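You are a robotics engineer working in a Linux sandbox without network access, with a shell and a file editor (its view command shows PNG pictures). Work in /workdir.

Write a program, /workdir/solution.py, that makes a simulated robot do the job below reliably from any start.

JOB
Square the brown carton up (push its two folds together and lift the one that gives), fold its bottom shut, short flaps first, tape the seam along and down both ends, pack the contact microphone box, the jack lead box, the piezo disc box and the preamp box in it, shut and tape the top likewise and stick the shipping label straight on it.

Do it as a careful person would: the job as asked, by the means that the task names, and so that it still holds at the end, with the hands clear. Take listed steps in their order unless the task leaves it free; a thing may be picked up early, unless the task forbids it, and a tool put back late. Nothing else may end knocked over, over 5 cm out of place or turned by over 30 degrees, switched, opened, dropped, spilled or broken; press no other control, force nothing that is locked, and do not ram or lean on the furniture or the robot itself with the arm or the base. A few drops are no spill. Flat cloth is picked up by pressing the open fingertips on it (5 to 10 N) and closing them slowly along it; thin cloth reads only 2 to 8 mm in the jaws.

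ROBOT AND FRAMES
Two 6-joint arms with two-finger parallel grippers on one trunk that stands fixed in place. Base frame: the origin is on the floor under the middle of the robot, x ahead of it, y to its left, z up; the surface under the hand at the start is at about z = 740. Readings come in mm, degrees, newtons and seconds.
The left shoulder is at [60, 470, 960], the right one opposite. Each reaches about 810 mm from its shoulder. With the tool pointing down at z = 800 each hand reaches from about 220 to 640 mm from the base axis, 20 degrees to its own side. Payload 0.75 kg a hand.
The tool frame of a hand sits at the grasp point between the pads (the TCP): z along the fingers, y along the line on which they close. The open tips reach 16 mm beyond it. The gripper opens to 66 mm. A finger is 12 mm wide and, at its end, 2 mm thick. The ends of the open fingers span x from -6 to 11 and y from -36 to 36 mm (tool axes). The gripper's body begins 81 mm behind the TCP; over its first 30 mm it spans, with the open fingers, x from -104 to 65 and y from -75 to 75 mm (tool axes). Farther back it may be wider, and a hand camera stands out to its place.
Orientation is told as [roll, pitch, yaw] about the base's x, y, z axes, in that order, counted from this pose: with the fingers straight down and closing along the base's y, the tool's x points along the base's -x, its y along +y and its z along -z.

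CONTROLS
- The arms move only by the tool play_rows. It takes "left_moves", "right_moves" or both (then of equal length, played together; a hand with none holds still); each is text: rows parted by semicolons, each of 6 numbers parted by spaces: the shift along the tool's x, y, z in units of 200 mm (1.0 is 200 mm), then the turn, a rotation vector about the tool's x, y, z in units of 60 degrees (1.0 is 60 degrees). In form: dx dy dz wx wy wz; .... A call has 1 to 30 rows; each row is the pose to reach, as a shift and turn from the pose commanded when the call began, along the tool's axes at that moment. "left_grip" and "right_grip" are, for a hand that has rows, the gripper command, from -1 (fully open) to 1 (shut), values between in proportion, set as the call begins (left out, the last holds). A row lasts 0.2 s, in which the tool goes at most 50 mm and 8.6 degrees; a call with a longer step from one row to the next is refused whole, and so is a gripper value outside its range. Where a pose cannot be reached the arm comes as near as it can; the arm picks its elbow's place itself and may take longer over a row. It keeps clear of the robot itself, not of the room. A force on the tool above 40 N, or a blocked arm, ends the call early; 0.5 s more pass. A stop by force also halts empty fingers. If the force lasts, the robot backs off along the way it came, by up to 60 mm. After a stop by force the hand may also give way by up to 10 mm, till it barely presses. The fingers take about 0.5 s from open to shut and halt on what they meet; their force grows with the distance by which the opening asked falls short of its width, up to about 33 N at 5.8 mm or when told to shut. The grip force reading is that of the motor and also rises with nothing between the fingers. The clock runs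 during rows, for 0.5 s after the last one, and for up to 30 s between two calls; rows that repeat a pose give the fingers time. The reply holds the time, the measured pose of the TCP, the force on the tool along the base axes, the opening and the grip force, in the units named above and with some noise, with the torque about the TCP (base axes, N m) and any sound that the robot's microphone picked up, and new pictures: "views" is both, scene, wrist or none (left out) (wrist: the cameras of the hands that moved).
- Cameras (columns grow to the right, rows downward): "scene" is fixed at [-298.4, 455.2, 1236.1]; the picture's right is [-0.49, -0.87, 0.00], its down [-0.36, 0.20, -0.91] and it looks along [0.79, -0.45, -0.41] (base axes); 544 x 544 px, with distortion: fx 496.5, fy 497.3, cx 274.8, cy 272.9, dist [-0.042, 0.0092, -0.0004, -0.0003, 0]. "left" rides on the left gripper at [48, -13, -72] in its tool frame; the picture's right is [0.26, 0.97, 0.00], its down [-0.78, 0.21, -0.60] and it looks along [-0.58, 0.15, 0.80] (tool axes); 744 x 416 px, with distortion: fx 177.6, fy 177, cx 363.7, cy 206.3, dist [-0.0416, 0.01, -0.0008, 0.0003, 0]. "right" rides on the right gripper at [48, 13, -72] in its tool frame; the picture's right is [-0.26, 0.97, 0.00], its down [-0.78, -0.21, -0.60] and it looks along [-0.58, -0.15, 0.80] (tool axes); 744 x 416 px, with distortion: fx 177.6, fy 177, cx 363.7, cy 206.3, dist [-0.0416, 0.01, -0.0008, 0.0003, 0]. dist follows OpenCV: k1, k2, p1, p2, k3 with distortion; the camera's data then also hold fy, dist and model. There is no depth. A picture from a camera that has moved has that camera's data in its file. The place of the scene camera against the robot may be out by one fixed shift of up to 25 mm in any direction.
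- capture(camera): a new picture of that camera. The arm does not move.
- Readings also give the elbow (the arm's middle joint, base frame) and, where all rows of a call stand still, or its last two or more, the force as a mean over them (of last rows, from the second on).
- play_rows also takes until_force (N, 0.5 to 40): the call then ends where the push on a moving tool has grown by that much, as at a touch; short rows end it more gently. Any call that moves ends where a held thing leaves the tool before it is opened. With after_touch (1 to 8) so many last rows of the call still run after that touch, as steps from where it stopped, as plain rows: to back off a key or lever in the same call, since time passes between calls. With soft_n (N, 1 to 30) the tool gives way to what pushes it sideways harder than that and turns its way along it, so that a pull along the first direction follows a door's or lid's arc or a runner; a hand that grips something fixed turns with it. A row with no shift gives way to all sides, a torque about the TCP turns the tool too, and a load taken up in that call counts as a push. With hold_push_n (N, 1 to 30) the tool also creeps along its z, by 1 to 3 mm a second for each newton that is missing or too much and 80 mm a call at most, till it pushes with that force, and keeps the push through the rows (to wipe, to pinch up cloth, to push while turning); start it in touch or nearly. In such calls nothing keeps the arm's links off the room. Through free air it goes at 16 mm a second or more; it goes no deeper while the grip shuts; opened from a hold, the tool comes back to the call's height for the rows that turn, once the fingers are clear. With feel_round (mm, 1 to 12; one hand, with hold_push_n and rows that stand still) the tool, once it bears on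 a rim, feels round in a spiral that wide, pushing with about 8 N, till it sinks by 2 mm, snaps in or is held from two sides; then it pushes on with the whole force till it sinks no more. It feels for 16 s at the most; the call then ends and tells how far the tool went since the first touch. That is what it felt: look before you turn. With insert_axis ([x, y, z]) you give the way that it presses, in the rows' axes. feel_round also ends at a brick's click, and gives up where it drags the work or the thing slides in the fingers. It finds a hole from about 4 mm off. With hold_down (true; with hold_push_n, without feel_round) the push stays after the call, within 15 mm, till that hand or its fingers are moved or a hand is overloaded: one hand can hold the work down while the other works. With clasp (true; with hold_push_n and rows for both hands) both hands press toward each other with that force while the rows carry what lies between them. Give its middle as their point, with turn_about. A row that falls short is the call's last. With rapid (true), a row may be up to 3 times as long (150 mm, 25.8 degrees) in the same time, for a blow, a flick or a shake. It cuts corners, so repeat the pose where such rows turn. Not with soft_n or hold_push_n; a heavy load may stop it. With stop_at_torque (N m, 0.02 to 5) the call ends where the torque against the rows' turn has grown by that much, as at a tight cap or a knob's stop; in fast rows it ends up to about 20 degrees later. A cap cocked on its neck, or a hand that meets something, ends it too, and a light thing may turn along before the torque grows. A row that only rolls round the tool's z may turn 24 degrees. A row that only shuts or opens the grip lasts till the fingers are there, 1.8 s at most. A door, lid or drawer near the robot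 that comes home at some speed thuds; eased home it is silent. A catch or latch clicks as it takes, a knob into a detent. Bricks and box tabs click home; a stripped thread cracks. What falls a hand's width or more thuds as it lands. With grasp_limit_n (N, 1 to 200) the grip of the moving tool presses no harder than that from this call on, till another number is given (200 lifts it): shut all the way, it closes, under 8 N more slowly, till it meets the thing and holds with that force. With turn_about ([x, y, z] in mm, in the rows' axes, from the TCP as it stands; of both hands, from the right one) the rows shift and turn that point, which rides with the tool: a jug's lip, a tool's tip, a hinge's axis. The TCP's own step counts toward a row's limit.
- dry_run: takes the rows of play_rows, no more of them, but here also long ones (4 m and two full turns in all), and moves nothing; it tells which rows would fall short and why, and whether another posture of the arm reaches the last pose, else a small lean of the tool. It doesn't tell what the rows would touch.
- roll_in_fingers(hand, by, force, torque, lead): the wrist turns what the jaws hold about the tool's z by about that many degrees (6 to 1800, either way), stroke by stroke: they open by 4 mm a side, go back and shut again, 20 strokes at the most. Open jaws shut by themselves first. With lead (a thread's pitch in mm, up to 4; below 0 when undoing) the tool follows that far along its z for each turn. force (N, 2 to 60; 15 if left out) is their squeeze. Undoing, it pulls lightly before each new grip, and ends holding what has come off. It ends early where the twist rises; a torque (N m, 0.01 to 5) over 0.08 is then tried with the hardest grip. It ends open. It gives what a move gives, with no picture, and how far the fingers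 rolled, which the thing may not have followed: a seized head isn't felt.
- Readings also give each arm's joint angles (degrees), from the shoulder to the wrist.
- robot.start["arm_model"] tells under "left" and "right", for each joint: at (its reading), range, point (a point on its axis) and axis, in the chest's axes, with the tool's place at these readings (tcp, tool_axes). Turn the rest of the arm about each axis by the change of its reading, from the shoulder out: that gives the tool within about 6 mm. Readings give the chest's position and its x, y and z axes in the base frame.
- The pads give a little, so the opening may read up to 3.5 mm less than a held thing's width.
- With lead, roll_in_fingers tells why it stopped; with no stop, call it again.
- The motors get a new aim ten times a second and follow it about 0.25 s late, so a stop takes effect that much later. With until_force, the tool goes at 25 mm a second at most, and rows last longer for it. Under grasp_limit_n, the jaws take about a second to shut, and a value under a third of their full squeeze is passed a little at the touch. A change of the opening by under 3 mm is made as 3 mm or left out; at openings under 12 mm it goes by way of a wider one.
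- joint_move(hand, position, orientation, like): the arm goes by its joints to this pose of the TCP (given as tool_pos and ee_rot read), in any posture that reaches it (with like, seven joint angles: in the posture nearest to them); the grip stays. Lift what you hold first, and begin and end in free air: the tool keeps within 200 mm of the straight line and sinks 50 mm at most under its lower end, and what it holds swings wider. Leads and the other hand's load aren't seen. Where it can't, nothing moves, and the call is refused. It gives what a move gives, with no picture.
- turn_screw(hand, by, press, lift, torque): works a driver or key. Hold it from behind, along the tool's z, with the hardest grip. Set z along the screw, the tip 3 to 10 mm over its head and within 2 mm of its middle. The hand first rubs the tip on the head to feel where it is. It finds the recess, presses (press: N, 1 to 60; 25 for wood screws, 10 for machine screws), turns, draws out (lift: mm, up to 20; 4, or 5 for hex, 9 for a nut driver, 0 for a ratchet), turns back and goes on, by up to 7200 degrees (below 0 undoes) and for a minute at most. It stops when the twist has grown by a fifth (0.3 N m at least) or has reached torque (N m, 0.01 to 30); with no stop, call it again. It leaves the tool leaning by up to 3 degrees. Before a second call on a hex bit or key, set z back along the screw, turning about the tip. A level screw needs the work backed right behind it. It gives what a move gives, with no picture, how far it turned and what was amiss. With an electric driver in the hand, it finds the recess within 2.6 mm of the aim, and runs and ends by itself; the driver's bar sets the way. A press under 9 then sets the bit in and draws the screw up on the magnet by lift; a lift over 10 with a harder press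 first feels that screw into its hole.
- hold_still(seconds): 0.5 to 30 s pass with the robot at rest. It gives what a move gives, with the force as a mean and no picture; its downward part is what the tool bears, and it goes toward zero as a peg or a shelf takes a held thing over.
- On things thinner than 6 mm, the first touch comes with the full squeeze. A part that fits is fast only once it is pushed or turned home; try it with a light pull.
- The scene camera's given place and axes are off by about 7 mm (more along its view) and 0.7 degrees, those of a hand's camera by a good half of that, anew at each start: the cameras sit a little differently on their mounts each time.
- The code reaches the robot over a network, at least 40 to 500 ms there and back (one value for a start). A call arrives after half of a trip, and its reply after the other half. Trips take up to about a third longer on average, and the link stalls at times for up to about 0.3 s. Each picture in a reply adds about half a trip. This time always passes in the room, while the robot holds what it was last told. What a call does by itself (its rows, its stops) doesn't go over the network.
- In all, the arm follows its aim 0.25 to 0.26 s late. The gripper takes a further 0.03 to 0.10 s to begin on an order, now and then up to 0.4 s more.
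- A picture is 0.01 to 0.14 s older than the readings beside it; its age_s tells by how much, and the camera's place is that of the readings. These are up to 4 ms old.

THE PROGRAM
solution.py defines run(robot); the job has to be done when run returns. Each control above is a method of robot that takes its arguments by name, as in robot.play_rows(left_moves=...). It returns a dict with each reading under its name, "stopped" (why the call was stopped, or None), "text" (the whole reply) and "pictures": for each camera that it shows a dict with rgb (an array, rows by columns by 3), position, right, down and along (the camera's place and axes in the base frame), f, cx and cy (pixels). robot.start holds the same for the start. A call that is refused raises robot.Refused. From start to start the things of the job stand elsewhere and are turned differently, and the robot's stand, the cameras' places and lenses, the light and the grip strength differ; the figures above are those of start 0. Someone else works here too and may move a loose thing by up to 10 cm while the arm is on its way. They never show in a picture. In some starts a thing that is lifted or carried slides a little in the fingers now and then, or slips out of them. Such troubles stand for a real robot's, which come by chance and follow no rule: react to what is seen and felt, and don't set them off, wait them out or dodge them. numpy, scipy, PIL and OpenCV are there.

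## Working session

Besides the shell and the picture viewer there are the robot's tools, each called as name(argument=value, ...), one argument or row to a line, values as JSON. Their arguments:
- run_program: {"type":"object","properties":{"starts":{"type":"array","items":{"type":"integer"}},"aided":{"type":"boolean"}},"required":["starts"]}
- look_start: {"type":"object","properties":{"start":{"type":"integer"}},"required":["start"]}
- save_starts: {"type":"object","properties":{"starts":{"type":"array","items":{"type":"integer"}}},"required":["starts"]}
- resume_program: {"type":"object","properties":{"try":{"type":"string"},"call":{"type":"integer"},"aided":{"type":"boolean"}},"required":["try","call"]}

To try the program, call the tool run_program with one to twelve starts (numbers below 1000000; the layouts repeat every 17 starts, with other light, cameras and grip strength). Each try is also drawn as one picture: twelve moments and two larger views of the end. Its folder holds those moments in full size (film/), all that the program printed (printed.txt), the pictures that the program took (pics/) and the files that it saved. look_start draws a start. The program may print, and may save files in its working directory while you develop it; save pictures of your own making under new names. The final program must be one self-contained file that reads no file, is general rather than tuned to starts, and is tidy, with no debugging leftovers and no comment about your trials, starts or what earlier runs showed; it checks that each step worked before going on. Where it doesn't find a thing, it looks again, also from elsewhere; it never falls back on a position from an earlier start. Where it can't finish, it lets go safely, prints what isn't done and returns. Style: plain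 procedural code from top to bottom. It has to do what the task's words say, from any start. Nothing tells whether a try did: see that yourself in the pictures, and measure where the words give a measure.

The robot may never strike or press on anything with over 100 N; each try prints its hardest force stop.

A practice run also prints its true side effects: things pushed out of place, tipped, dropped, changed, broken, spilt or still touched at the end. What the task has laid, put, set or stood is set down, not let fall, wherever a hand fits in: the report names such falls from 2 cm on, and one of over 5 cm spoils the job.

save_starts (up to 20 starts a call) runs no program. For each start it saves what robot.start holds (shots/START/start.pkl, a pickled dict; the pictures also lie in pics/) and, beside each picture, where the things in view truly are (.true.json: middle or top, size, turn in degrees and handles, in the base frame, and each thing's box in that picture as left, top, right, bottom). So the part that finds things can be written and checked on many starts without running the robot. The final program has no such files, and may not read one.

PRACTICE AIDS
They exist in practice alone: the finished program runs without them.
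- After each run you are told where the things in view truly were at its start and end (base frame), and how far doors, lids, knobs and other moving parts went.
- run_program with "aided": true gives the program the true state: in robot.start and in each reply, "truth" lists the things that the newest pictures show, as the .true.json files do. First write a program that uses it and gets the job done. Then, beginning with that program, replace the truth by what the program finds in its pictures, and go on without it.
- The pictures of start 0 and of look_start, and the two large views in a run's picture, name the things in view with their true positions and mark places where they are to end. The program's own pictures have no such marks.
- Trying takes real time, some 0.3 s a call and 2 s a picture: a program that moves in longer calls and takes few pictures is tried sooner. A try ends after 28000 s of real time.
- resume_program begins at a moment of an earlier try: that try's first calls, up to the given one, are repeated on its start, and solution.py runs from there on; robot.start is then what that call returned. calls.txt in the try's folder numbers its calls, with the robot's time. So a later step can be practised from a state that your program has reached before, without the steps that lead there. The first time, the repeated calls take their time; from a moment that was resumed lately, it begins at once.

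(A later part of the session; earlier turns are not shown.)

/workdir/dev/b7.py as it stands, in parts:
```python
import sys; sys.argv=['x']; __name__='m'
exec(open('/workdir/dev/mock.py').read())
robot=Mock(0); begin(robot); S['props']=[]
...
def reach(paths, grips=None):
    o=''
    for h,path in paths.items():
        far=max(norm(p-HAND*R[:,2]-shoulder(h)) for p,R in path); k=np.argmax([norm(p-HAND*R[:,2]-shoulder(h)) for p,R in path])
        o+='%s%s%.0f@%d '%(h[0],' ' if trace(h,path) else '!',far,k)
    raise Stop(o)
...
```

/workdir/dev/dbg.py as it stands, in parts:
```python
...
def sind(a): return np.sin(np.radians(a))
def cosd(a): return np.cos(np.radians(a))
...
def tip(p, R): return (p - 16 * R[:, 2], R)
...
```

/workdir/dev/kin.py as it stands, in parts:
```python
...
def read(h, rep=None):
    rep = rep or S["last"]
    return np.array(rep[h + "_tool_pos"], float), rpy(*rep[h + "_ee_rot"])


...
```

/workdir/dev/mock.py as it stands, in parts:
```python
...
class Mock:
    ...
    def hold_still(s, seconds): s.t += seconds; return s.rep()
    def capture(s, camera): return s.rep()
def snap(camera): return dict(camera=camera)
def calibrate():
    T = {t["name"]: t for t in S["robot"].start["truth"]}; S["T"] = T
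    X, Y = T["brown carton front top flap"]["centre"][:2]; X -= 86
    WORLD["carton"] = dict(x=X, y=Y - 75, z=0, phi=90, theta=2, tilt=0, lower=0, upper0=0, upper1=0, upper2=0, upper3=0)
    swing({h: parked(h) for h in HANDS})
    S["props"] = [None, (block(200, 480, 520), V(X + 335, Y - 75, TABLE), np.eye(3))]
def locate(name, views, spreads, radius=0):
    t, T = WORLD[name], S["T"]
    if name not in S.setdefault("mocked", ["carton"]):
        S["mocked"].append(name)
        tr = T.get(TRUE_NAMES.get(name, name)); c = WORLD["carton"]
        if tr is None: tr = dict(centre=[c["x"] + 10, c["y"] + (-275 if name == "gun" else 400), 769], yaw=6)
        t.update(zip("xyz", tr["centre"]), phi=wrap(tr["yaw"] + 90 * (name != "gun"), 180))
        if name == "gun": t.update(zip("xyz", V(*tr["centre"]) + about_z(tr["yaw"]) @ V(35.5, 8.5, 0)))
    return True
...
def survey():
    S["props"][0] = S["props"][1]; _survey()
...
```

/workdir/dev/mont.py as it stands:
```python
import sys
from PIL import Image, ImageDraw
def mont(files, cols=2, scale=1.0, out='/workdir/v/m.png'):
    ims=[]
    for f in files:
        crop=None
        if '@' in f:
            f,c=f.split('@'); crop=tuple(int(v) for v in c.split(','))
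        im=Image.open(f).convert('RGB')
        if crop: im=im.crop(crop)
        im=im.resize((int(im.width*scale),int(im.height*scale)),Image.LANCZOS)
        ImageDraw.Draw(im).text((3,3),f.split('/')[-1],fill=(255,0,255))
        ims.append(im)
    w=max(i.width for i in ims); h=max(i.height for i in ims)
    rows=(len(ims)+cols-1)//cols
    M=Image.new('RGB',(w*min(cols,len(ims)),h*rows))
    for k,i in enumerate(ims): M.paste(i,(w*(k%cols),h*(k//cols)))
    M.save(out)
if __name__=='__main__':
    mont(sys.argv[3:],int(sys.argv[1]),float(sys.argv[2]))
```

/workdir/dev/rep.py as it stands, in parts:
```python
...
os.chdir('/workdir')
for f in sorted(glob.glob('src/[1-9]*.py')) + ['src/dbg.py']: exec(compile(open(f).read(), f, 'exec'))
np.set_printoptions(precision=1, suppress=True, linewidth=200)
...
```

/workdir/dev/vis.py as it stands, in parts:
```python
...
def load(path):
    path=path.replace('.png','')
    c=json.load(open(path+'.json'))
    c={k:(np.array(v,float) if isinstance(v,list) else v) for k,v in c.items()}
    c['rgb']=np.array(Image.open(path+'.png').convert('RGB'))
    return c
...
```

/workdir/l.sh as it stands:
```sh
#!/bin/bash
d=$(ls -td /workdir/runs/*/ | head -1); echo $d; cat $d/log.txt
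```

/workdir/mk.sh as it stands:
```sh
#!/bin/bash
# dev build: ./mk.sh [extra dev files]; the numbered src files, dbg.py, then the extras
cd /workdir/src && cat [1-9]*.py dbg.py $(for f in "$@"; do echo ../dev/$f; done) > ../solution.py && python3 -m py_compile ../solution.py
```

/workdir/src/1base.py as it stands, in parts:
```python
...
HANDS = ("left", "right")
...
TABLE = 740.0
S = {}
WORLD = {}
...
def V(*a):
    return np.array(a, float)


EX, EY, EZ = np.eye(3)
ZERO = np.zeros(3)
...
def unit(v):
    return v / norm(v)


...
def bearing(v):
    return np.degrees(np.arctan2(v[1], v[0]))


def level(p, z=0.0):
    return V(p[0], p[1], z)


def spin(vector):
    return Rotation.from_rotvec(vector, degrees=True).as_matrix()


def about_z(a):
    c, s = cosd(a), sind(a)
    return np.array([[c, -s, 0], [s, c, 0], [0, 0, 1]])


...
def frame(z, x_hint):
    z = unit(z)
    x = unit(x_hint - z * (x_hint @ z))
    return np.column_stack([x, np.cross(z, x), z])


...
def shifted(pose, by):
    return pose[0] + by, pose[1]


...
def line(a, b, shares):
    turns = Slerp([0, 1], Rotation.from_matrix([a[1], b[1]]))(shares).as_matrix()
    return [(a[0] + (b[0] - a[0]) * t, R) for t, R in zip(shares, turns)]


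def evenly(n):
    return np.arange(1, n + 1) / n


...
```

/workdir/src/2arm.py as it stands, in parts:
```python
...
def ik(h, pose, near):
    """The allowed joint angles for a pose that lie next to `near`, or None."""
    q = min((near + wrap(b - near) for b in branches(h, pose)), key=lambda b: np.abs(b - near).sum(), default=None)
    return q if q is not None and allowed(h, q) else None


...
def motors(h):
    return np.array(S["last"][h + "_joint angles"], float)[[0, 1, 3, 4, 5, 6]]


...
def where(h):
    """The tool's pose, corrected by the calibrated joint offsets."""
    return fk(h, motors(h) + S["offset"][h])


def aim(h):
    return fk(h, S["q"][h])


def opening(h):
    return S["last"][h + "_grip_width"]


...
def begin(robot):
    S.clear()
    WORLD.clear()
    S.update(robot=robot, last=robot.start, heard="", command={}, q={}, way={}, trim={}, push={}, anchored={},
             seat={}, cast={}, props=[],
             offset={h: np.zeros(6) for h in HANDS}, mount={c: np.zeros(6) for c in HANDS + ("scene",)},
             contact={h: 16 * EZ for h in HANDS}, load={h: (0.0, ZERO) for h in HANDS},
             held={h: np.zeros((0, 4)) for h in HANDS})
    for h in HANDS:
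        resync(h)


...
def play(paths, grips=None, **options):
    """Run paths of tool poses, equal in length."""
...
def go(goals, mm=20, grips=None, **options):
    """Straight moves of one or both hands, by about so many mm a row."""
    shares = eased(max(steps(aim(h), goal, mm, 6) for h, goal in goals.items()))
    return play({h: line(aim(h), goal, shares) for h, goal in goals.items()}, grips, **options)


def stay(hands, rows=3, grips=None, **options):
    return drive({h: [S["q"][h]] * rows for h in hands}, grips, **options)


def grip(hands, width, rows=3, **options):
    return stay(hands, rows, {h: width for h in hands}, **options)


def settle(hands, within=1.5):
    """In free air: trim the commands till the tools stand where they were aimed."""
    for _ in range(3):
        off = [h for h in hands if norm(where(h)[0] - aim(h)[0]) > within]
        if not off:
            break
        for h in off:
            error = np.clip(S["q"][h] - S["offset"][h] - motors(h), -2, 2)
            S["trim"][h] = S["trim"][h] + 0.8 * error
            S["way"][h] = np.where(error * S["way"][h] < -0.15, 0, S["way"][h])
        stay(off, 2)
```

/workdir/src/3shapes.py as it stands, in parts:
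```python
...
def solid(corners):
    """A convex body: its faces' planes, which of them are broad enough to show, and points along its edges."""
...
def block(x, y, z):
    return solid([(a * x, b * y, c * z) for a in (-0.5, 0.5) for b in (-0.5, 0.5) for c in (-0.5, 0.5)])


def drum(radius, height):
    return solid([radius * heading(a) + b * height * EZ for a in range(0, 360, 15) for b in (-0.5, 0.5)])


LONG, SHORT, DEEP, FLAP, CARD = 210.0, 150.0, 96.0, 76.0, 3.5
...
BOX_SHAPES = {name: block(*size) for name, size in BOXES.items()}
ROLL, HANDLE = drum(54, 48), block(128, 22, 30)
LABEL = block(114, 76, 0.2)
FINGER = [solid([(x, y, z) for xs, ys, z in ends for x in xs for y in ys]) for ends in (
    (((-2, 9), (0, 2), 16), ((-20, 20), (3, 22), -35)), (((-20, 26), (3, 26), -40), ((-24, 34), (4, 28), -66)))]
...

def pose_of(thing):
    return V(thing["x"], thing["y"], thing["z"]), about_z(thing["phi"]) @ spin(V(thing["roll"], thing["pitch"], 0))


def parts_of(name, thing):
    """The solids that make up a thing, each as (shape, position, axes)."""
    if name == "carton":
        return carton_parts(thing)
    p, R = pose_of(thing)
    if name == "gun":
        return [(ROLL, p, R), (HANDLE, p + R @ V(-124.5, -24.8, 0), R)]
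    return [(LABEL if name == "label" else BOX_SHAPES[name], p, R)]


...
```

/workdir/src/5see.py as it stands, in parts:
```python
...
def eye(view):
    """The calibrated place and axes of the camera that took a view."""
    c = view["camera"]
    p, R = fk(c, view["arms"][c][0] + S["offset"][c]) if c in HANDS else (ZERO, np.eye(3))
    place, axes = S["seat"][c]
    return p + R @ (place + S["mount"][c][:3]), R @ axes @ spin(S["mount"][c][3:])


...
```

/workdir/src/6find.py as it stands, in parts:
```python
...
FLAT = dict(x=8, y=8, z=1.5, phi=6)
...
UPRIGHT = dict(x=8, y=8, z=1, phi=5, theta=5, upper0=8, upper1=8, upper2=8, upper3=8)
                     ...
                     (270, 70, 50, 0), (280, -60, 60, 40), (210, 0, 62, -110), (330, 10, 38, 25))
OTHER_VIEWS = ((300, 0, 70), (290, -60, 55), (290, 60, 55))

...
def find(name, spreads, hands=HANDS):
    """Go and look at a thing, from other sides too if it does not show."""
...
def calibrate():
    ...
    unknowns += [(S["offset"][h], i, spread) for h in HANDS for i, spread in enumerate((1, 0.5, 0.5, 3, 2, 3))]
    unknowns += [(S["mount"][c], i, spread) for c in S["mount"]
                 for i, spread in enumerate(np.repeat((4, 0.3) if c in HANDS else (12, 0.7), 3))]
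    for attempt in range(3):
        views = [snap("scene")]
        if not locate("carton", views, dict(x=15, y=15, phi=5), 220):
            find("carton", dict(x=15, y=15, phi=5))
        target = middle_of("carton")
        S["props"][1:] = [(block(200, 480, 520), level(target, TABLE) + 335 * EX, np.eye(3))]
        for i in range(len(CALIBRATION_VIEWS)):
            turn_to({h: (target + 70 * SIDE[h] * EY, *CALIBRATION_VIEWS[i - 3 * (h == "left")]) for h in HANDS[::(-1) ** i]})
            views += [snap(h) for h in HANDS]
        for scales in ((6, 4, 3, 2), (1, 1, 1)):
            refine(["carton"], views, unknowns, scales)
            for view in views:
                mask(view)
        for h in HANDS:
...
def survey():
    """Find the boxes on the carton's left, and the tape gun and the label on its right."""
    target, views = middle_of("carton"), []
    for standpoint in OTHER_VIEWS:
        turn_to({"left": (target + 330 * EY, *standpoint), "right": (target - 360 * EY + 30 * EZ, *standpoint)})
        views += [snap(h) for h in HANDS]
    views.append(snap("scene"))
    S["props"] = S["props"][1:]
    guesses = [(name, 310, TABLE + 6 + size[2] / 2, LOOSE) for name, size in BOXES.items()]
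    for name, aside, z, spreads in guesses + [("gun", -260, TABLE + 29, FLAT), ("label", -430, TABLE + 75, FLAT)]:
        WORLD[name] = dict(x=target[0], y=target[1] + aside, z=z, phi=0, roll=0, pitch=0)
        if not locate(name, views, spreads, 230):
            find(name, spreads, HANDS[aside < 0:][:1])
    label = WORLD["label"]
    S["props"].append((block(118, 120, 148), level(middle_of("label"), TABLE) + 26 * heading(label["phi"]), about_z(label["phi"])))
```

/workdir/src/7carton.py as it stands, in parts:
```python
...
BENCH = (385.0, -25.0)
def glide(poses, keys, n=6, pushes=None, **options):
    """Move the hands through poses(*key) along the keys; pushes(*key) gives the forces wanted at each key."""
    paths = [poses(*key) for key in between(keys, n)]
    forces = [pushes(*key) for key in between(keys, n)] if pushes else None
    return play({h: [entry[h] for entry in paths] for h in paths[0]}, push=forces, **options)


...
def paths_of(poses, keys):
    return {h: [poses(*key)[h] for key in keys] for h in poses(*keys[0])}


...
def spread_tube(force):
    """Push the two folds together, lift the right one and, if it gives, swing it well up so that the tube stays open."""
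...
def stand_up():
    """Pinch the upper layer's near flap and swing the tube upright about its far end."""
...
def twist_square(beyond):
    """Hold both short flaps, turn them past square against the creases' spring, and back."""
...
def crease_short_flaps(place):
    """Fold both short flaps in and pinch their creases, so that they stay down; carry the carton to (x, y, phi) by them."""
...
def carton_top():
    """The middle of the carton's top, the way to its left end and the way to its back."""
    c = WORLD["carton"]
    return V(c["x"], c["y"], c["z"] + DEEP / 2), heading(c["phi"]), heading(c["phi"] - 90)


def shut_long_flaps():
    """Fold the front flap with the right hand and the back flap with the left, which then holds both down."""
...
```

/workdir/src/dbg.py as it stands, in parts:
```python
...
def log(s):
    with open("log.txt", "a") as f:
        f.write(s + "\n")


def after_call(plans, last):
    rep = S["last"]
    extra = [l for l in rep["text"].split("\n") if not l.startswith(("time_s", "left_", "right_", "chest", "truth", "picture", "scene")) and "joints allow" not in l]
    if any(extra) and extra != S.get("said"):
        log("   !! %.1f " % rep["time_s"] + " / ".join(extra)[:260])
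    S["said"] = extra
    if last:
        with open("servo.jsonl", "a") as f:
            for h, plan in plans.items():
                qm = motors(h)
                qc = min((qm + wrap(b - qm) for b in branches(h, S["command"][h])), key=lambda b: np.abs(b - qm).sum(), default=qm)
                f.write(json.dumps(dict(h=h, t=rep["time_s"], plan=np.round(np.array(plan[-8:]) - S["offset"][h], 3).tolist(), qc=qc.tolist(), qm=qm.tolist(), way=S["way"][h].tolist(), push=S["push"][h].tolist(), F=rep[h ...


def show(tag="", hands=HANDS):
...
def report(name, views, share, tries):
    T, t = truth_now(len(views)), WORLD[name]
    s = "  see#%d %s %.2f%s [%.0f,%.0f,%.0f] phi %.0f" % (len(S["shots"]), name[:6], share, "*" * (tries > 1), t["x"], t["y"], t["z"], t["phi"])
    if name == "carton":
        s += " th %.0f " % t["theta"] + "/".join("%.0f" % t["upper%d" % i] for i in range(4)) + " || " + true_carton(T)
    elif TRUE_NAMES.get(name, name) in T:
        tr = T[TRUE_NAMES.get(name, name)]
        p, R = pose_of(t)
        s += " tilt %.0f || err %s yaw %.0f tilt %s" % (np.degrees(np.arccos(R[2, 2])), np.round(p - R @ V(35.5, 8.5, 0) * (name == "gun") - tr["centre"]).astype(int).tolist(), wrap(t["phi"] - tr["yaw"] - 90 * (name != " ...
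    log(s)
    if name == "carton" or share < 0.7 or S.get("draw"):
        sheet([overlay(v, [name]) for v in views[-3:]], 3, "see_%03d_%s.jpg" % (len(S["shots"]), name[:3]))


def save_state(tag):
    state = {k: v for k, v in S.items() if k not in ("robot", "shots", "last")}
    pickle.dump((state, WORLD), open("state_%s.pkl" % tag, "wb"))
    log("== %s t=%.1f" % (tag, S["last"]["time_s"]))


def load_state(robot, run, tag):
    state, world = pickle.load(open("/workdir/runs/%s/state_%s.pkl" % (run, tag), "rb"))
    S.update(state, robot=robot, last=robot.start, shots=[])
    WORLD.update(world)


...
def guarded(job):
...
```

```bash
cd /workdir && python3 - <<'EOF'
s=open('src/3shapes.py').read()
s=s.replace('''ROLL, HANDLE = drum(54, 48), block(128, 22, 30)
''','''ROLL, HANDLE, ROLLER = drum(54, 48), block(128, 22, 30), V(186.5, -34.2, 0)
''')
s=s.replace('''def pose_of(thing):
    return V(thing["x"], thing["y"], thing["z"]), about_z(thing["phi"]) @ spin(V(thing["roll"], thing["pitch"], 0))
''','''def pose_of(thing):
    p, R = thing.get("base", (ZERO, np.eye(3)))
    return p + R @ V(thing["x"], thing["y"], thing["z"]), R @ about_z(thing["phi"]) @ spin(V(thing["roll"], thing["pitch"], 0))
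''')
s=s.replace('''[(ROLL, p, R), (HANDLE, p + R @ V(-124.5, -24.8, 0), R)]''','''[(ROLL, p + R @ V(80.5, 24.8, 0), R), (HANDLE, p + R @ V(-44, 0, 0), R)]''')
open('src/3shapes.py','w').write(s)
s=open('src/6find.py').read()
s=s.replace('''("gun", -260, TABLE + 29, FLAT)''','''("gun", -290, TABLE + 29, FLAT)''')
s=s.replace('''def calibrate():''','''def carry(h, name, grasp):
    """Note that a hand holds a thing, at the pose `grasp` in the tool's frame."""
    (p, R), cover = grasp, COVERS.get(name, V((0, 0, 0, 48)))
    S["grasp"][h], S["held"][h] = grasp, np.c_[p + cover[:, :3] @ R.T, cover[:, 3]]
    if name == "gun":
        S["load"][h], S["contact"][h] = (3.5, p + R @ V(70, 16, 0)), p + R @ ROLLER


def empty(h):
    S["held"][h], S["load"][h], S["contact"][h] = np.zeros((0, 4)), (0.0, ZERO), 16 * EZ


def bring(h, pose):
    """The tool pose that brings what the hand holds to a pose."""
    p, R = S["grasp"][h]
    return pose[0] - pose[1] @ R.T @ p, pose[1] @ R.T


def look_in_hand(h, name, spreads, cameras):
    """Measure how a thing sits in the hand. Tells whether it showed."""
    (p, R), (place, axes) = where(h), S["grasp"][h]
    WORLD[name] = dict(base=(p + R @ place, R @ axes), x=0, y=0, z=0, phi=0, roll=0, pitch=0)
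    empty(h)
    shown = locate(name, [snap(camera) for camera in cameras], spreads, 0)
    place, axes = pose_of(WORLD.pop(name))
    carry(h, name, (R.T @ (place - p), R.T @ axes))
    return shown


def calibrate():''')
s=s.replace('''OTHER_VIEWS =''','''COVERS = {"gun": V((80, 25, 0, 58), (140, -15, 0, 36), (180, -28, 0, 32), (-45, 0, 0, 20), (-92, 0, 0, 20)),
          "label": V((-30, 0, 0, 42), (30, 0, 0, 42))}
OTHER_VIEWS =''')
open('src/6find.py','w').write(s)
s=open('src/2arm.py').read()
s=s.replace('''seat={}, cast={}, props=[],
             offset={h: np.zeros(6) for h in HANDS}, mount={c: np.zeros(6) for c in HANDS + ("scene",)},
             contact={h: 16 * EZ for h in HANDS}, load={h: (0.0, ZERO) for h in HANDS},
             held={h: np.zeros((0, 4)) for h in HANDS})
    for h in HANDS:
''','''seat={}, cast={}, props=[], contact={}, load={}, held={}, grasp={},
             offset={h: np.zeros(6) for h in HANDS}, mount={c: np.zeros(6) for c in HANDS + ("scene",)})
    for h in HANDS:
        empty(h)
''')
s+='''def correct(h, normal, gain=0.7):
    """In contact: trim the command by the error that is left, but for its part along the normal."""
    (p, R), (actual, axes), point = aim(h), where(h), S["contact"][h]
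    q = ik(h, (p + normal * (normal @ (actual + axes @ point - p - R @ point)), R), S["q"][h])
    if q is not None:
        S["trim"][h] = S["trim"][h] + gain * np.clip(q - S["offset"][h] - motors(h), -3, 3)


'''
s=s.replace("stay(off, 2)\n\n\ndef correct","stay(off, 2)\n\n\ndef correct")
open('src/2arm.py','w').write(s)
s=open('src/dbg.py').read()
s=s.replace('''p - R @ V(35.5, 8.5, 0) * (name == "gun")''','''p + R @ V(45, 16.3, 0) * (name == "gun")''')
s=s.replace('''    WORLD.update(world)
''','''    WORLD.update(world); S.setdefault("grasp", {})
    if int(run[:3]) <= 60: WORLD["gun"].update(zip("xy", pose_of(WORLD["gun"])[0] - pose_of(WORLD["gun"])[1] @ V(80.5, 24.8, 0)))
''')
s=s.replace('''def save_state(''','''def true_roller(tag, top, u, cam="scene"):
    r = S["robot"].capture(camera=cam); T = {t["name"]: t for t in r.get("truth") or []}
    p, R = where("right"); C = np.column_stack([u, np.cross(u, EZ), EZ])
    s = "  %s read %s F %s w %.1f" % (tag, (C.T @ (p + R @ S["contact"]["right"] - top)).round().astype(int).tolist(), (C.T @ S["last"]["right_ft_force"]).round().astype(int).tolist(), opening("right"))
    if "red tape gun" in T:
        g, hd = V(*T["red tape gun"]["centre"]), V(*T["red tape gun"]["handles"][0])
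        a = unit(g - hd); z = R @ S["grasp"]["right"][1][:, 2]; z = unit(z - a * (z @ a)); x = spin(-9.94 * z) @ a
        s += " true %s lean %.0f tip %.0f" % ((C.T @ (g + 141.5 * x - 50.5 * np.cross(z, x) - top)).round().astype(int).tolist(), np.degrees(np.arctan2(-x @ u, -x[2])), np.degrees(np.arcsin(z[2])))
    for k, o in (("brown carton left wall", 106.75 * u), ("brown carton", -76.75 * C[:, 1])):
        if k in T: s += " c %s" % (C.T @ (T[k]["centre"] - o - top))[:2].round().astype(int).tolist(); break
    log(s.replace(", ", ",") + " " + S["heard"].replace("heard: ", "").replace("rip, ", "r").replace("rip", "r")[S.get("told", 0):]); S["told"] = len(S["heard"].replace("heard: ", "").replace("rip, ", "r").replace("rip", "r"))


def save_state(''')
s=s.replace('''"picture", "scene")) and''','''"picture", "scene", "heard: rip", "heard: snap")) and''')
open('src/dbg.py','w').write(s)
s=open('dev/mock.py').read()
s=s.replace('''V(*tr["centre"]) + about_z(tr["yaw"]) @ V(35.5, 8.5, 0)''','''V(*tr["centre"]) - about_z(tr["yaw"]) @ V(45, 16.3, 0)''')
s=s.replace('''    if name not in S.setdefault''','''    if "base" not in t and name not in S.setdefault''')
open('dev/mock.py','w').write(s)
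EOF
tail -20 src/2arm.py | head -12
cat > src/8tape.py <<'EOF'
# ---------------------------------------------------------------- taping

GUN_IN_HAND = dict(x=5, y=1, z=3, phi=1.5, roll=1.5, pitch=4)
TAIL = 52


def take_gun():
    """Grip the gun's handle next to the roll and lift it. Gives the pose in which it lay."""
    p, R = rest = pose_of(find("gun", FLAT, ["right"]))
    grasp = (p - 2 * EZ, R @ frame(V(sind(32), 0, -cosd(32)), EX))
    reach({"right": [shifted(grasp, 65 * EZ), grasp, shifted(grasp, 120 * EZ)]}, {"right": 54})
    settle(["right"])
    go({"right": grasp}, 14)
    grip(["right"], 0, 4)
    show("gun", ["right"])  #dbg
    hanging = frame(V(sind(36.5), 0, -cosd(36.5)), EX).T
    del WORLD["gun"]
    carry("right", "gun", (hanging @ V(0, 0, 2), hanging))
    go({"right": shifted(grasp, 120 * EZ)}, 12)
    return rest


def return_gun(rest):
    """Lay the gun down where it lay."""
    down = bring("right", rest)
    reach({"right": [shifted(down, 90 * EZ), down]})
    go({"right": shifted(down, 20 * EZ)}, 14)
    settle(["right"])
    go({"right": shifted(down, -2 * EZ)}, 5)
    show("gun down", ["right"])  #dbg
    empty("right")
    grip(["right"], 54)
    go({"right": shifted(down, 80 * EZ)}, 14)
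    WORLD["gun"] = dict(zip("xyz", rest[0]), phi=bearing(rest[1][:, 0]), roll=0, pitch=0)


def tape_seam():
    """Roll the tape up the right end, along the seam and down the left end, and cut it there."""
    top, u, v = carton_top()
    wall, lid = LONG / 2 + CARD + 12, CARD / 2 + 12

    def poses(along, height, lean, *forces):
        R = frame(-v, -EZ * cosd(lean) - u * sind(lean))
        return {"right": bring("right", (top + along * u + height * EZ - R @ ROLLER, R))}

    def roll(keys, normal, n=5):
        for key in keys:
            glide(poses, [course[-1], key], n, lambda *key: {"right": key[3] * u - key[4] * EZ})
            course.append(key)
            correct("right", normal, 0.7 * (normal is not ZERO or not any(key[3:])))
            true_roller("%4.0f %3.0f %3.0f" % key[:3], top, u)  #dbg

    course = [(-wall - 45, -TAIL, -40, 0, 0)]
    reach(paths_of(poses, course + [(-wall, lid, -30), (0, lid, -12), (wall, lid, 45), (wall, -TAIL, 62), (wall, -TAIL, 30)]))
    settle(["right"])
    look_in_hand("right", "gun", GUN_IN_HAND, ("right", "scene"))
    log("grasp %s %s" % (S["grasp"]["right"][0].round(1), S["contact"]["right"].round(1)))  #dbg
    S["heard"] = ""
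    roll([(-wall - 20, -TAIL, -40, 0, 0), (-wall - 8, -TAIL, -40, 0, 0)], ZERO, 3)
    roll([(-wall, -TAIL, -40, 5, 0), (-wall, -30, -40, 5, -2), (-wall, -8, -37, 4, -2)], u)
    roll([(-wall + 4, lid - 4, -33, 2.5, -1), (-wall + 16, lid, -28, 2, 4)], ZERO)
    roll([(-85, lid, -22, 2, 8), (-58, lid, -17, 2, 9), (-30, lid, -15, 2, 9)], EZ)
    hold_from_behind(top, u, v)
    roll([(5, lid, -12, 2, 9), (40, lid, -5, 2, 9), (75, lid, 12, 2, 8), (100, lid, 32, 2, 6)], EZ, 7)
    roll([(wall - 2, lid - 6, 46, 1, 3)], ZERO, 6)
    roll([(wall, -12, 55, -3, 3), (wall, -32, 60, -4, 3), (wall, -TAIL, 60, -4, 2)], u)
    for lean in (50, 42, 35, 28):
        if "snap" not in S["heard"]:
            roll([(wall + max(40 - lean, 0) / 2.2, -TAIL, lean, -4, 0)], u, 4)
    roll([(wall + 35, -TAIL + 10, course[-1][2], 0, 0), (wall + 45, lid + 40, course[-1][2], 0, 0)], ZERO)
    go({"left": shifted(aim("left"), 50 * EZ + 40 * v)}, 12, push=None)


def hold_from_behind(top, u, v):
    """Move the left hand from the seam to the back flap, where it keeps the carton from sliding."""
    back = about_z(17) @ v
    side = tip(top + 15 * u + 56 * v + 4 * EZ, frame(-back * sind(52) - EZ * cosd(52), back))
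    now = aim("left")
    S["push"]["left"] = ZERO
    go({"left": shifted(now, 20 * u + 25 * EZ)}, 8)
    go({"left": shifted(now, 60 * u + 50 * v + 45 * EZ)}, 18)
    go({"left": shifted(side, 25 * EZ + 10 * v)}, 18)
    path = line(aim("left"), side, evenly(4)) + [side] * 3
    play({"left": path}, push=[{"left": -force * EZ} for force in (0, 0, 0, 2, 7, 12, 14)])
    show("behind", ["left"])  #dbg


EOF
cat > dev/f4.py <<'EOF'
def run(robot):
    load_state(robot, "060_start0", "shut")
    def job():
        S["draw"] = True
        rest = take_gun(); save_state("gun")
        tape_seam(); save_state("taped")
        return_gun(rest)
        find("gun", FLAT, ["right"]); find("carton", UPRIGHT); save_state("bottom")
    guarded(job)
EOF
cat > dev/fm.py <<'EOF'
def run(robot):
    begin(robot)
    def job():
        calibrate(); survey()
        c = WORLD["carton"]
        spread_tube(19); c["theta"] = 20
        stand_up(); twist_square(141); crease_short_flaps((*BENCH, 135)); shut_long_flaps(); c["phi"] = 139
        rest = take_gun(); tape_seam(); return_gun(rest)
    guarded(job)
EOF
./mk.sh fm.py; sed -i 's/def capture(s, camera): return s.rep()/def capture(s, camera): return dict(s.rep(), truth=[])/' dev/mock.py; python3 dev/mock.py 0 2 10; grep -v "read\|t=" /tmp/mock/log.txt | cut -c1-300
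```

```text
    """In free air: trim the commands till the tools stand where they were aimed."""
    for _ in range(3):
        off = [h for h in hands if norm(where(h)[0] - aim(h)[0]) > within]
        if not off:
            break
        for h in off:
            error = np.clip(S["q"][h] - S["offset"][h] - motors(h), -2, 2)
            S["trim"][h] = S["trim"][h] + 0.8 * error
            S["way"][h] = np.where(error * S["way"][h] < -0.15, 0, S["way"][h])
        stay(off, 2)


call 36 hands within 12
call 37 hands within 8
mock 0 ok: 83 calls, t=211, cpu 1.5
call 36 hands within 12
call 37 hands within 8
mock 2 ok: 84 calls, t=211, cpu 1.4
call 36 hands within 12
call 37 hands within 8
mock 10 ok: 83 calls, t=211, cpu 1.3
#### 0
lane -36 room 12
room 19
grasp [ 1.2 -0.  -1.6] [151.1  34.2 109.3]
#### 2
lane -24 room 12
room 19
grasp [ 1.2 -0.  -1.6] [151.1  34.2 109.3]
#### 10
lane 0 room 4
room 19
grasp [ 1.2 -0.  -1.6] [151.1  34.2 109.3]
```

```bash
cd /workdir && python3 - <<'EOF'
import cv2
ims=[cv2.resize(cv2.imread(f"shots/{s}/pics/000_scene.png")[100:420,20:544],None,fx=1.5,fy=1.5,interpolation=cv2.INTER_CUBIC) for s in (0,10)]
cv2.imwrite("v/m.png",cv2.vconcat(ims))
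EOF
cat shots/10/pics/000_scene.json | tr -d ' \n' | cut -c1-500
```

```text
{"position":[-356.9,390.2,1201.4],"right":[-0.4411,-0.8975,0.0],"down":[-0.3136,0.1541,-0.937],"along":[0.8409,-0.4133,-0.3495],"f":471.4,"cx":274.8,"cy":272.9,"fy":472.1,"dist":[-0.042,0.0092,-0.0004,-0.0003,0],"model":"radial","age_s":0.093}
```

View /workdir/v/m.png

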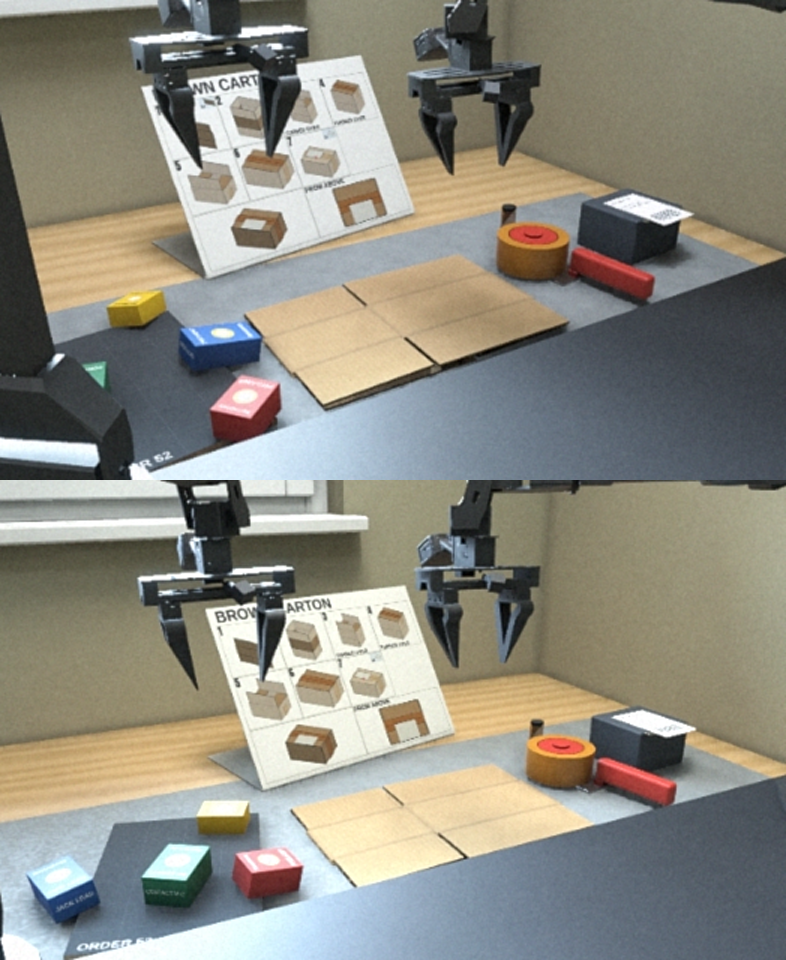

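```bash
cd /workdir && python3 - <<'EOF'
import json,numpy as np,cv2
for s,px in ((0,[(157.3,284),(295.3,241.3),(114.7,158),(259.3,137.3)]),(10,[(196.7,306),(322.7,270),(156.7,186),(290,170.7)])):
    c=json.load(open(f"shots/{s}/pics/000_scene.json"))
    K=np.array([[c["f"],0,c["cx"]],[0,c["fy"],c["cy"]],[0,0,1]]);R=np.array([c["right"],c["down"],c["along"]]).T;p=np.array(c["position"])
    d=np.c_[cv2.undistortPoints(np.array(px).reshape(-1,1,2),K,np.array(c["dist"]))[:,0],np.ones(4)]@R.T
    f=[p+d[i]*(740-p[2])/d[i][2] for i in (0,1)]
    t=[p+d[i+2]*(f[i][1]-p[1])/d[i+2][1] for i in (0,1)]
    print(s,np.round(f+t).tolist())
EOF
```

```text
0 [[731.0, 181.0, 740.0], [809.0, -241.0, 740.0], [1015.0, 181.0, 980.0], [1017.0, -241.0, 997.0]]
10 [[634.0, 108.0, 740.0], [714.0, -288.0, 740.0], [960.0, 108.0, 971.0], [919.0, -288.0, 993.0]]
```

```bash
cd /workdir && sed -n 1,40p dev/rep.py | cut -c1-200; python3 - <<'EOF'
import json,numpy as np,cv2
for s,px in ((0,[(183.3,310),(328,270.7)]),(10,[(214,320),(353.3,290.7)])):
    c=json.load(open(f"shots/{s}/pics/000_scene.json"))
    K=np.array([[c["f"],0,c["cx"]],[0,c["fy"],c["cy"]],[0,0,1]]);R=np.array([c["right"],c["down"],c["along"]]).T;p=np.array(c["position"])
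    d=np.c_[cv2.undistortPoints(np.array(px).reshape(-1,1,2),K,np.array(c["dist"]))[:,0],np.ones(2)]@R.T
    print(s,np.round([p+d[i]*(747-p[2])/d[i][2] for i in (0,1)]).tolist())
EOF
```

```text
"""Replay saved shots through snap()."""
import glob, sys, os
os.chdir('/workdir')
for f in sorted(glob.glob('src/[1-9]*.py')) + ['src/dbg.py']: exec(compile(open(f).read(), f, 'exec'))
np.set_printoptions(precision=1, suppress=True, linewidth=200)
def to_rpy(R): return Rotation.from_matrix(R @ DOWNWARD).as_euler("xyz", degrees=True)
def reply_of(shot):
    r = dict(time_s=shot.get('t', 0), pictures={shot['cam']: shot['pic']}, truth=shot['truth'])
    for h in HANDS:
        p, R = fk(h, shot['motors'][h])
        r.update({h + "_tool_pos": p, h + "_ee_rot": to_rpy(R), h + "_joint angles": np.insert(shot['motors'][h], 2, 0), h + "_grip_width": shot['width'][h]})
    return r
class Replay:
    def __init__(s, shots): s.start = reply_of(shots[0])
    def capture(s, camera):
        S['last'] = reply_of(s.shot); return dict(pictures=S['last']['pictures'], truth=s.shot['truth'])
def view_of(shot):
    S['robot'].shot = shot
    return snap(shot['cam'])
def load_shots(path):
    shots = pickle.load(open(path, 'rb'))
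    for x in shots:
        if x['pic']['rgb'].ndim == 1: x['pic']['rgb'] = cv2.imdecode(x['pic']['rgb'], -1)
    begin(Replay(shots)); return shots
def truths(shots):
    return {t['name']: t for s in shots for t in s['truth'] or []}
def calib(shots, views):
    c = WORLD["carton"] = dict(x=450, y=-20, z=0, phi=90, theta=2, tilt=0, lower=0, upper0=0, upper1=0, upper2=0, upper3=0)
    c['x'], c['y'], c['phi'] = search("carton", views[:1], 200, range(-20, 21, 10))[0]
    unk = [(c,'x',15),(c,'y',15),(c,'phi',5)]
    refine(["carton"], views[:1], unk, (3,2,1))
    unk += [(S['offset'][h], i, sp) for h in HANDS for i, sp in enumerate((1,.5,.5,3,2,3))] + [(S['mount'][h], i, sp) for h in HANDS for i, sp in enumerate((4,4,4,.3,.3,.3))] + [(S['mount']['scene'], 
    refine(["carton"], views[:1]+views[3:], unk, (6,4,3,2))
    for v in views: mask(v)
    refine(["carton"], views[:1]+views[3:], unk, (1,1,1))
    return unk
def crop(view, name, half=70, zoom=3):
    im = overlay(view, [name], zoom); u = project(view, edge_points(parts_of(name, WORLD[name]))).mean(0)
    return cv2.getRectSubPix(im, (2*half*zoom, 2*half*zoom), tuple(float(v) for v in u*zoom))
0 [[571.0, 176.0, 747.0], [585.0, -195.0, 747.0]]
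10 [[532.0, 101.0, 747.0], [535.0, -268.0, 747.0]]
```

```bash
cd /workdir && python3 - <<'EOF'
s=open('src/6find.py').read()
s=s.replace('''[(block(200, 480, 520), level(target, TABLE) + 335 * EX, np.eye(3))]''','''[(LEAFLET, level(target, TABLE), np.eye(3))]''')
open('src/6find.py','w').write(s)
s=open('src/3shapes.py').read()
s=s.replace('''FINGER = [''','''LEAFLET = solid([(x, y, z) for x, z in ((235, 0), (400, 270), (560, 270), (560, 0)) for y in (-250, 230)])
FINGER = [''')
open('src/3shapes.py','w').write(s)
s=open('dev/mock.py').read()
s=s.replace('''(block(200, 480, 520), V(X + 335, Y - 75, TABLE), np.eye(3))''','''(LEAFLET, V(X, Y - 75, TABLE), np.eye(3))''')
open('dev/mock.py','w').write(s)
s=open('src/dbg.py').read()
s=s.replace('''    if int(run[:3]) <= 60: ''','''    if int(run[:3]) <= 60: S["props"][0] = (LEAFLET, S["props"][0][1] - 335 * EX, np.eye(3))
    if int(run[:3]) <= 60: ''')
open('src/dbg.py','w').write(s)
EOF
./mk.sh f4.py
```

```text
(no output)
```

resume_program(
  try="060_start0",
  call=91,
  aided=true,
)

```text
start 0: the program ran to its end; ended at 222 s after 4 calls; force stops 0; side effects: pk carton back bottom is still touched; pk carton front bottom is still touched; picture: runs/061_start0/film.png
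truly, at the start (base frame, mm): brown carton middle [424.0, 85.0, 742.0], turned -90.0 degrees; contact microphone box middle [418.0, 416.0, 767.0], turned 76.0 degrees; brown carton inside top [382.0, 85.0, 818.0], turned -90.0 degrees; jack lead box middle [453.0, 251.0, 764.0], turned -176.0 degrees; piezo disc box middle [603.0, 314.0, 762.0], turned 47.0 degrees; preamp box middle [312.0, 270.0, 766.0], turned 41.0 degrees; shipping label middle [427.0, -441.0, 815.0], turned -84.0 degrees; brown carton back bottom flap middle [338.0, -65.0, 751.0], turned to 0.0 degrees (shut 90.0, open 0.0); brown carton back wall middle [425.0, -65.0, 751.0], turned to 178.0 degrees (shut 90.0, open 0.0); brown carton right bottom flap middle [342.0, -95.0, 744.0], turned to -0.0 degrees (shut 90.0, open 0.0); brown carton front bottom flap middle [338.0, 85.0, 742.0], turned to 0.0 degrees (shut 90.0, open 0.0); brown carton left bottom flap middle [342.0, 115.0, 748.0], turned to 0.0 degrees (shut 90.0, open 0.0); brown carton back top flap middle [511.0, -65.0, 751.0], turned to 0.0 degrees (shut 90.0, open 0.0); brown carton left wall middle [424.0, 115.0, 748.0], turned to 2.0 degrees (shut 90.0, open 0.0); brown carton front top flap middle [511.0, 85.0, 742.0], turned to 0.0 degrees (shut 90.0, open 0.0); brown carton left top flap middle [507.0, 115.0, 748.0], turned to 0.0 degrees (shut 90.0, open 0.0)
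truly, at the end (base frame, mm): brown carton middle [326.0, -99.0, 860.0], turned -41.0 degrees; brown carton inside top [376.0, -42.0, 904.0], turned -41.0 degrees; jack lead box middle [453.0, 251.0, 764.0], turned -176.0 degrees; piezo disc box middle [603.0, 314.0, 762.0], turned 47.0 degrees; preamp box middle [312.0, 270.0, 766.0], turned 41.0 degrees; shipping label middle [427.0, -441.0, 815.0], turned -84.0 degrees; brown carton left bottom flap middle [323.0, 5.0, 907.0], turned to 89.6 degrees (shut 90.0, open 0.0); brown carton back bottom flap middle [398.0, -10.0, 913.0], turned to 87.7 degrees (shut 90.0, open 0.0); brown carton front bottom flap middle [350.0, -71.0, 910.0], turned to 88.4 degrees (shut 90.0, open 0.0); red tape gun middle [439.0, -264.0, 769.0], turned 8.0 degrees; brown carton left wall middle [295.0, 31.0, 862.0], turned to 91.7 degrees (shut 90.0, open 0.0); brown carton back wall middle [424.0, 19.0, 864.0], turned to 88.3 degrees (shut 90.0, open 0.0); brown carton right wall middle [455.0, -110.0, 862.0], turned to 91.7 degrees (shut 90.0, open 0.0); brown carton left top flap middle [296.0, 32.0, 780.0], turned to -0.2 degrees (shut 90.0, open 0.0); brown carton front top flap middle [335.0, -89.0, 776.0], turned to 18.2 degrees (shut 90.0, open 0.0); brown carton back top flap middle [426.0, 22.0, 778.0], turned to -1.9 degrees (shut 90.0, open 0.0)
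truly, parts that move: brown carton back bottom flap turns from 90 (shut) to 0 (open) degrees: 0 at the start, -19.8 to 90.3 on the way, 87.7 at the end; brown carton back wall turns from 90 (shut) to 0 (open) degrees: 178 at the start, 45 to 178 on the way, 88.3 at the end; brown carton right bottom flap turns from 90 (shut) to 0 (open) degrees: -0 at the start, -0.5 to 152.7 on the way, 90 at the end; brown carton front bottom flap turns from 90 (shut) to 0 (open) degrees: 0 at the start, -1.4 to 90.3 on the way, 88.4 at the end; brown carton left bottom flap turns from 90 (shut) to 0 (open) degrees: 0 at the start, -0.4 to 148.3 on the way, 89.6 at the end; brown carton back top flap turns from 90 (shut) to 0 (open) degrees: 0 at the start, -7.6 to 0.6 on the way, -1.9 at the end; brown carton left wall turns from 90 (shut) to 0 (open) degrees: 2 at the start, 2 to 135 on the way, 91.7 at the end; brown carton front top flap turns from 90 (shut) to 0 (open) degrees: 0 at the start, 0 to 18.3 on the way, 18.2 at the end
```

```bash
cd /workdir && ./l.sh | cut -c1-190
```

```text
/workdir/runs/061_start0/
  see#2 gun 0.82 [397,-288,770] phi 9 tilt 0 || err [-1, -1, 1] yaw 1 tilt 0
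   !! 222.0 stops so far: 1 / stopped in row 19 (right hand): the arm was blocked (hand on something outside); the commanded pose is now the measured one
rest = take_gun(); save_state("gun") | reach({"right": [shifted(grasp, 65 * EZ), grasp, shifted(grasp, 120 * EZ)]}, {"right": 54}) | swing({h: posture(h, path) for h, path in paths.items()},
```

```bash
cd /workdir && ls runs/061_start0/film | tail -6 | tr '\n' ' '; python3 dev/mont.py 3 0.75 $(ls runs/061_start0/film/* | awk 'NR==5||NR==8||NR==9||NR==10||NR==11||NR==12')
```

```text
06_177s.png 07_189s.png 08_200s.png 09_213s.png 10_217s.png 11_222s.png 
```

View /workdir/v/m.png

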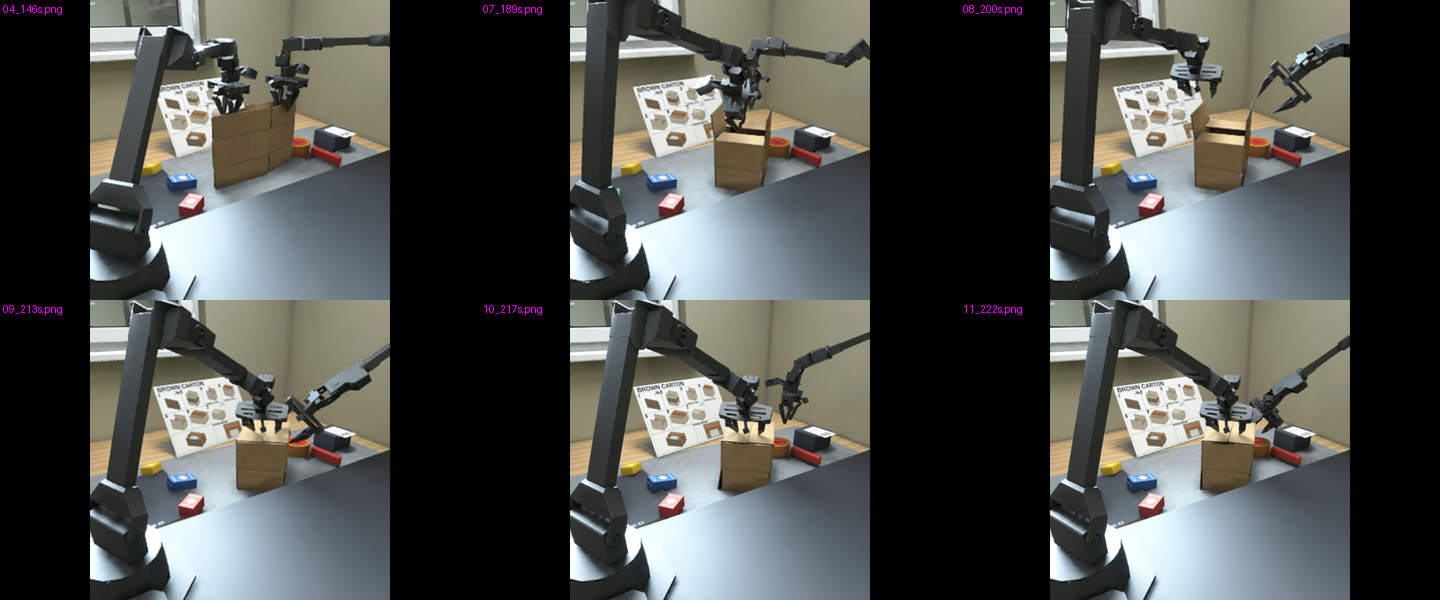

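```bash
cd /workdir && tail -7 runs/060_start0/calls.txt; python3 - <<'EOF'
s=open('src/dbg.py').read()
s=s.replace('''    log("== %s t=%.1f" % (tag, S["last"]["time_s"]))''','''    log("== %s t=%.1f" % (tag, S["last"]["time_s"]))''')
s=s.replace('''if k not in ("robot", "shots", "last")}''','''if k not in ("robot", "shots", "last")}; state["saved"] = S["last"]["time_s"]''')
s=s.replace('''    WORLD.update(world); ''','''    assert abs(state.get("saved", robot.start["time_s"]) - robot.start["time_s"]) < 0.25, state["saved"]
    WORLD.update(world); ''')
open('src/dbg.py','w').write(s)
EOF
cat > l.sh <<'EOF'
#!/bin/bash
# newest log (or run $1), with the call number of each saved state
d=${1:+$(ls -d /workdir/runs/$1*/)}; d=${d:-$(ls -d /workdir/runs/*/ | tail -1)}; echo $d
python3 - $d <<'PY'
import sys,re
d=sys.argv[1]; calls=[l.split() for l in open(d+"calls.txt") if l[0].isdigit() and "capture" not in l]
for l in open(d+"log.txt"):
    m=re.match(r"== \S+ t=([\d.]+)",l)
    print(l.rstrip()[:200]+(" call %s"%min(calls,key=lambda c:abs(float(c[1])-float(m[1])))[0] if m else ""))
PY
EOF
./l.sh 060 | grep ==
```

```text
89 200.3 s play_rows
90 206.8 s play_rows
91 212.6 s play_rows
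92 215.1 s play_rows
93 215.2 s capture
94 215.6 s capture
95 215.9 s capture
== stood t=137.9 call 61
== square t=166.6 call 73
== creased t=194.8 call 85
== shut t=215.1 call 92
```

```bash
cd /workdir && ./mk.sh f4.py
```

```text
(no output)
```

resume_program(
  try="060_start0",
  call=92,
  aided=true,
)

```text
start 0: the program ran to its end; ended at 243 s after 9 calls; force stops 1, the hardest at 40 N; side effects: pk carton back bottom is still touched; pk carton front bottom is still touched; pk gun is still touched; picture: runs/062_start0/film.png
truly, at the start (base frame, mm): brown carton middle [424.0, 85.0, 742.0], turned -90.0 degrees; contact microphone box middle [418.0, 416.0, 767.0], turned 76.0 degrees; brown carton inside top [382.0, 85.0, 818.0], turned -90.0 degrees; jack lead box middle [453.0, 251.0, 764.0], turned -176.0 degrees; piezo disc box middle [603.0, 314.0, 762.0], turned 47.0 degrees; preamp box middle [312.0, 270.0, 766.0], turned 41.0 degrees; shipping label middle [427.0, -441.0, 815.0], turned -84.0 degrees; brown carton back bottom flap middle [338.0, -65.0, 751.0], turned to 0.0 degrees (shut 90.0, open 0.0); brown carton back wall middle [425.0, -65.0, 751.0], turned to 178.0 degrees (shut 90.0, open 0.0); brown carton right bottom flap middle [342.0, -95.0, 744.0], turned to -0.0 degrees (shut 90.0, open 0.0); brown carton front bottom flap middle [338.0, 85.0, 742.0], turned to 0.0 degrees (shut 90.0, open 0.0); brown carton left bottom flap middle [342.0, 115.0, 748.0], turned to 0.0 degrees (shut 90.0, open 0.0); brown carton back top flap middle [511.0, -65.0, 751.0], turned to 0.0 degrees (shut 90.0, open 0.0); brown carton left wall middle [424.0, 115.0, 748.0], turned to 2.0 degrees (shut 90.0, open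 0.0); brown carton front top flap middle [511.0, 85.0, 742.0], turned to 0.0 degrees (shut 90.0, open 0.0); brown carton left top flap middle [507.0, 115.0, 748.0], turned to 0.0 degrees (shut 90.0, open 0.0)
truly, at the end (base frame, mm): brown carton middle [342.0, -86.0, 864.0], turned -41.0 degrees; contact microphone box middle [418.0, 416.0, 767.0], turned 76.0 degrees; brown carton inside top [392.0, -28.0, 906.0], turned -41.0 degrees; jack lead box middle [453.0, 251.0, 764.0], turned -176.0 degrees; piezo disc box middle [603.0, 314.0, 762.0], turned 47.0 degrees; preamp box middle [312.0, 270.0, 766.0], turned 41.0 degrees; shipping label middle [427.0, -441.0, 815.0], turned -84.0 degrees; brown carton left bottom flap middle [338.0, 21.0, 908.0], turned to 89.6 degrees (shut 90.0, open 0.0); brown carton back bottom flap middle [412.0, 6.0, 914.0], turned to 87.6 degrees (shut 90.0, open 0.0); brown carton front bottom flap middle [367.0, -57.0, 913.0], turned to 88.0 degrees (shut 90.0, open 0.0); red tape gun middle [623.0, -222.0, 907.0], turned 145.0 degrees; brown carton left wall middle [308.0, 44.0, 864.0], turned to 92.4 degrees (shut 90.0, open 0.0); brown carton right bottom flap middle [440.0, -72.0, 908.0], turned to 89.7 degrees (shut 90.0, open 0.0); brown carton back wall middle [437.0, 35.0, 864.0], turned to 87.6 degrees (shut 90.0, open 0.0); brown carton right wall middle [470.0, -95.0, 864.0], turned to 92.4 degrees (shut 90.0, open 0.0); brown carton left top flap middle [308.0, 45.0, 782.0], turned to -1.3 degrees (shut 90.0, open 0.0)
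truly, parts that move: brown carton back bottom flap turns from 90 (shut) to 0 (open) degrees: 0 at the start, 0 to 90.3 on the way, 87.6 at the end; brown carton back wall turns from 90 (shut) to 0 (open) degrees: 178 at the start, 87.6 to 178 on the way, 87.6 at the end; brown carton right bottom flap turns from 90 (shut) to 0 (open) degrees: -0 at the start, -0 to 90 on the way, 89.7 at the end; brown carton front bottom flap turns from 90 (shut) to 0 (open) degrees: 0 at the start, 0 to 90.3 on the way, 88 at the end; brown carton left bottom flap turns from 90 (shut) to 0 (open) degrees: 0 at the start, 0 to 90 on the way, 89.6 at the end; brown carton back top flap turns from 90 (shut) to 0 (open) degrees: 0 at the start, 0 to 2.9 on the way, 2.5 at the end; brown carton left wall turns from 90 (shut) to 0 (open) degrees: 2 at the start, 2 to 92.4 on the way, 92.4 at the end; brown carton front top flap turns from 90 (shut) to 0 (open) degrees: 0 at the start, 0 to 6.8 on the way, 5.7 at the end
```

```bash
cd /workdir && ./l.sh
```

```text
/workdir/runs/062_start0/
  see#2 gun 0.86 [396,-288,770] phi 8
gun t=230.2 | r [395,-288,767] off [-1,0,-1] F [-3,-2,3] w 21.8
== gun t=233.3 call 99
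   !! 243.0 stops so far: 1, the hardest at 40 N / stopped in row 21 (right hand): the force on the tool passed its limit at 40 N (the readings are from after the stop); the commanded pose is now the 
tape_seam(); save_state("taped") | reach(paths_of(poses, course + [(-wall, lid, -30), (0, lid, -12), (wall, lid, 45), (wall, -TAIL, 62), (wall, -TAIL, 30)])) | swing({h: posture(h, path) for h, path i
```

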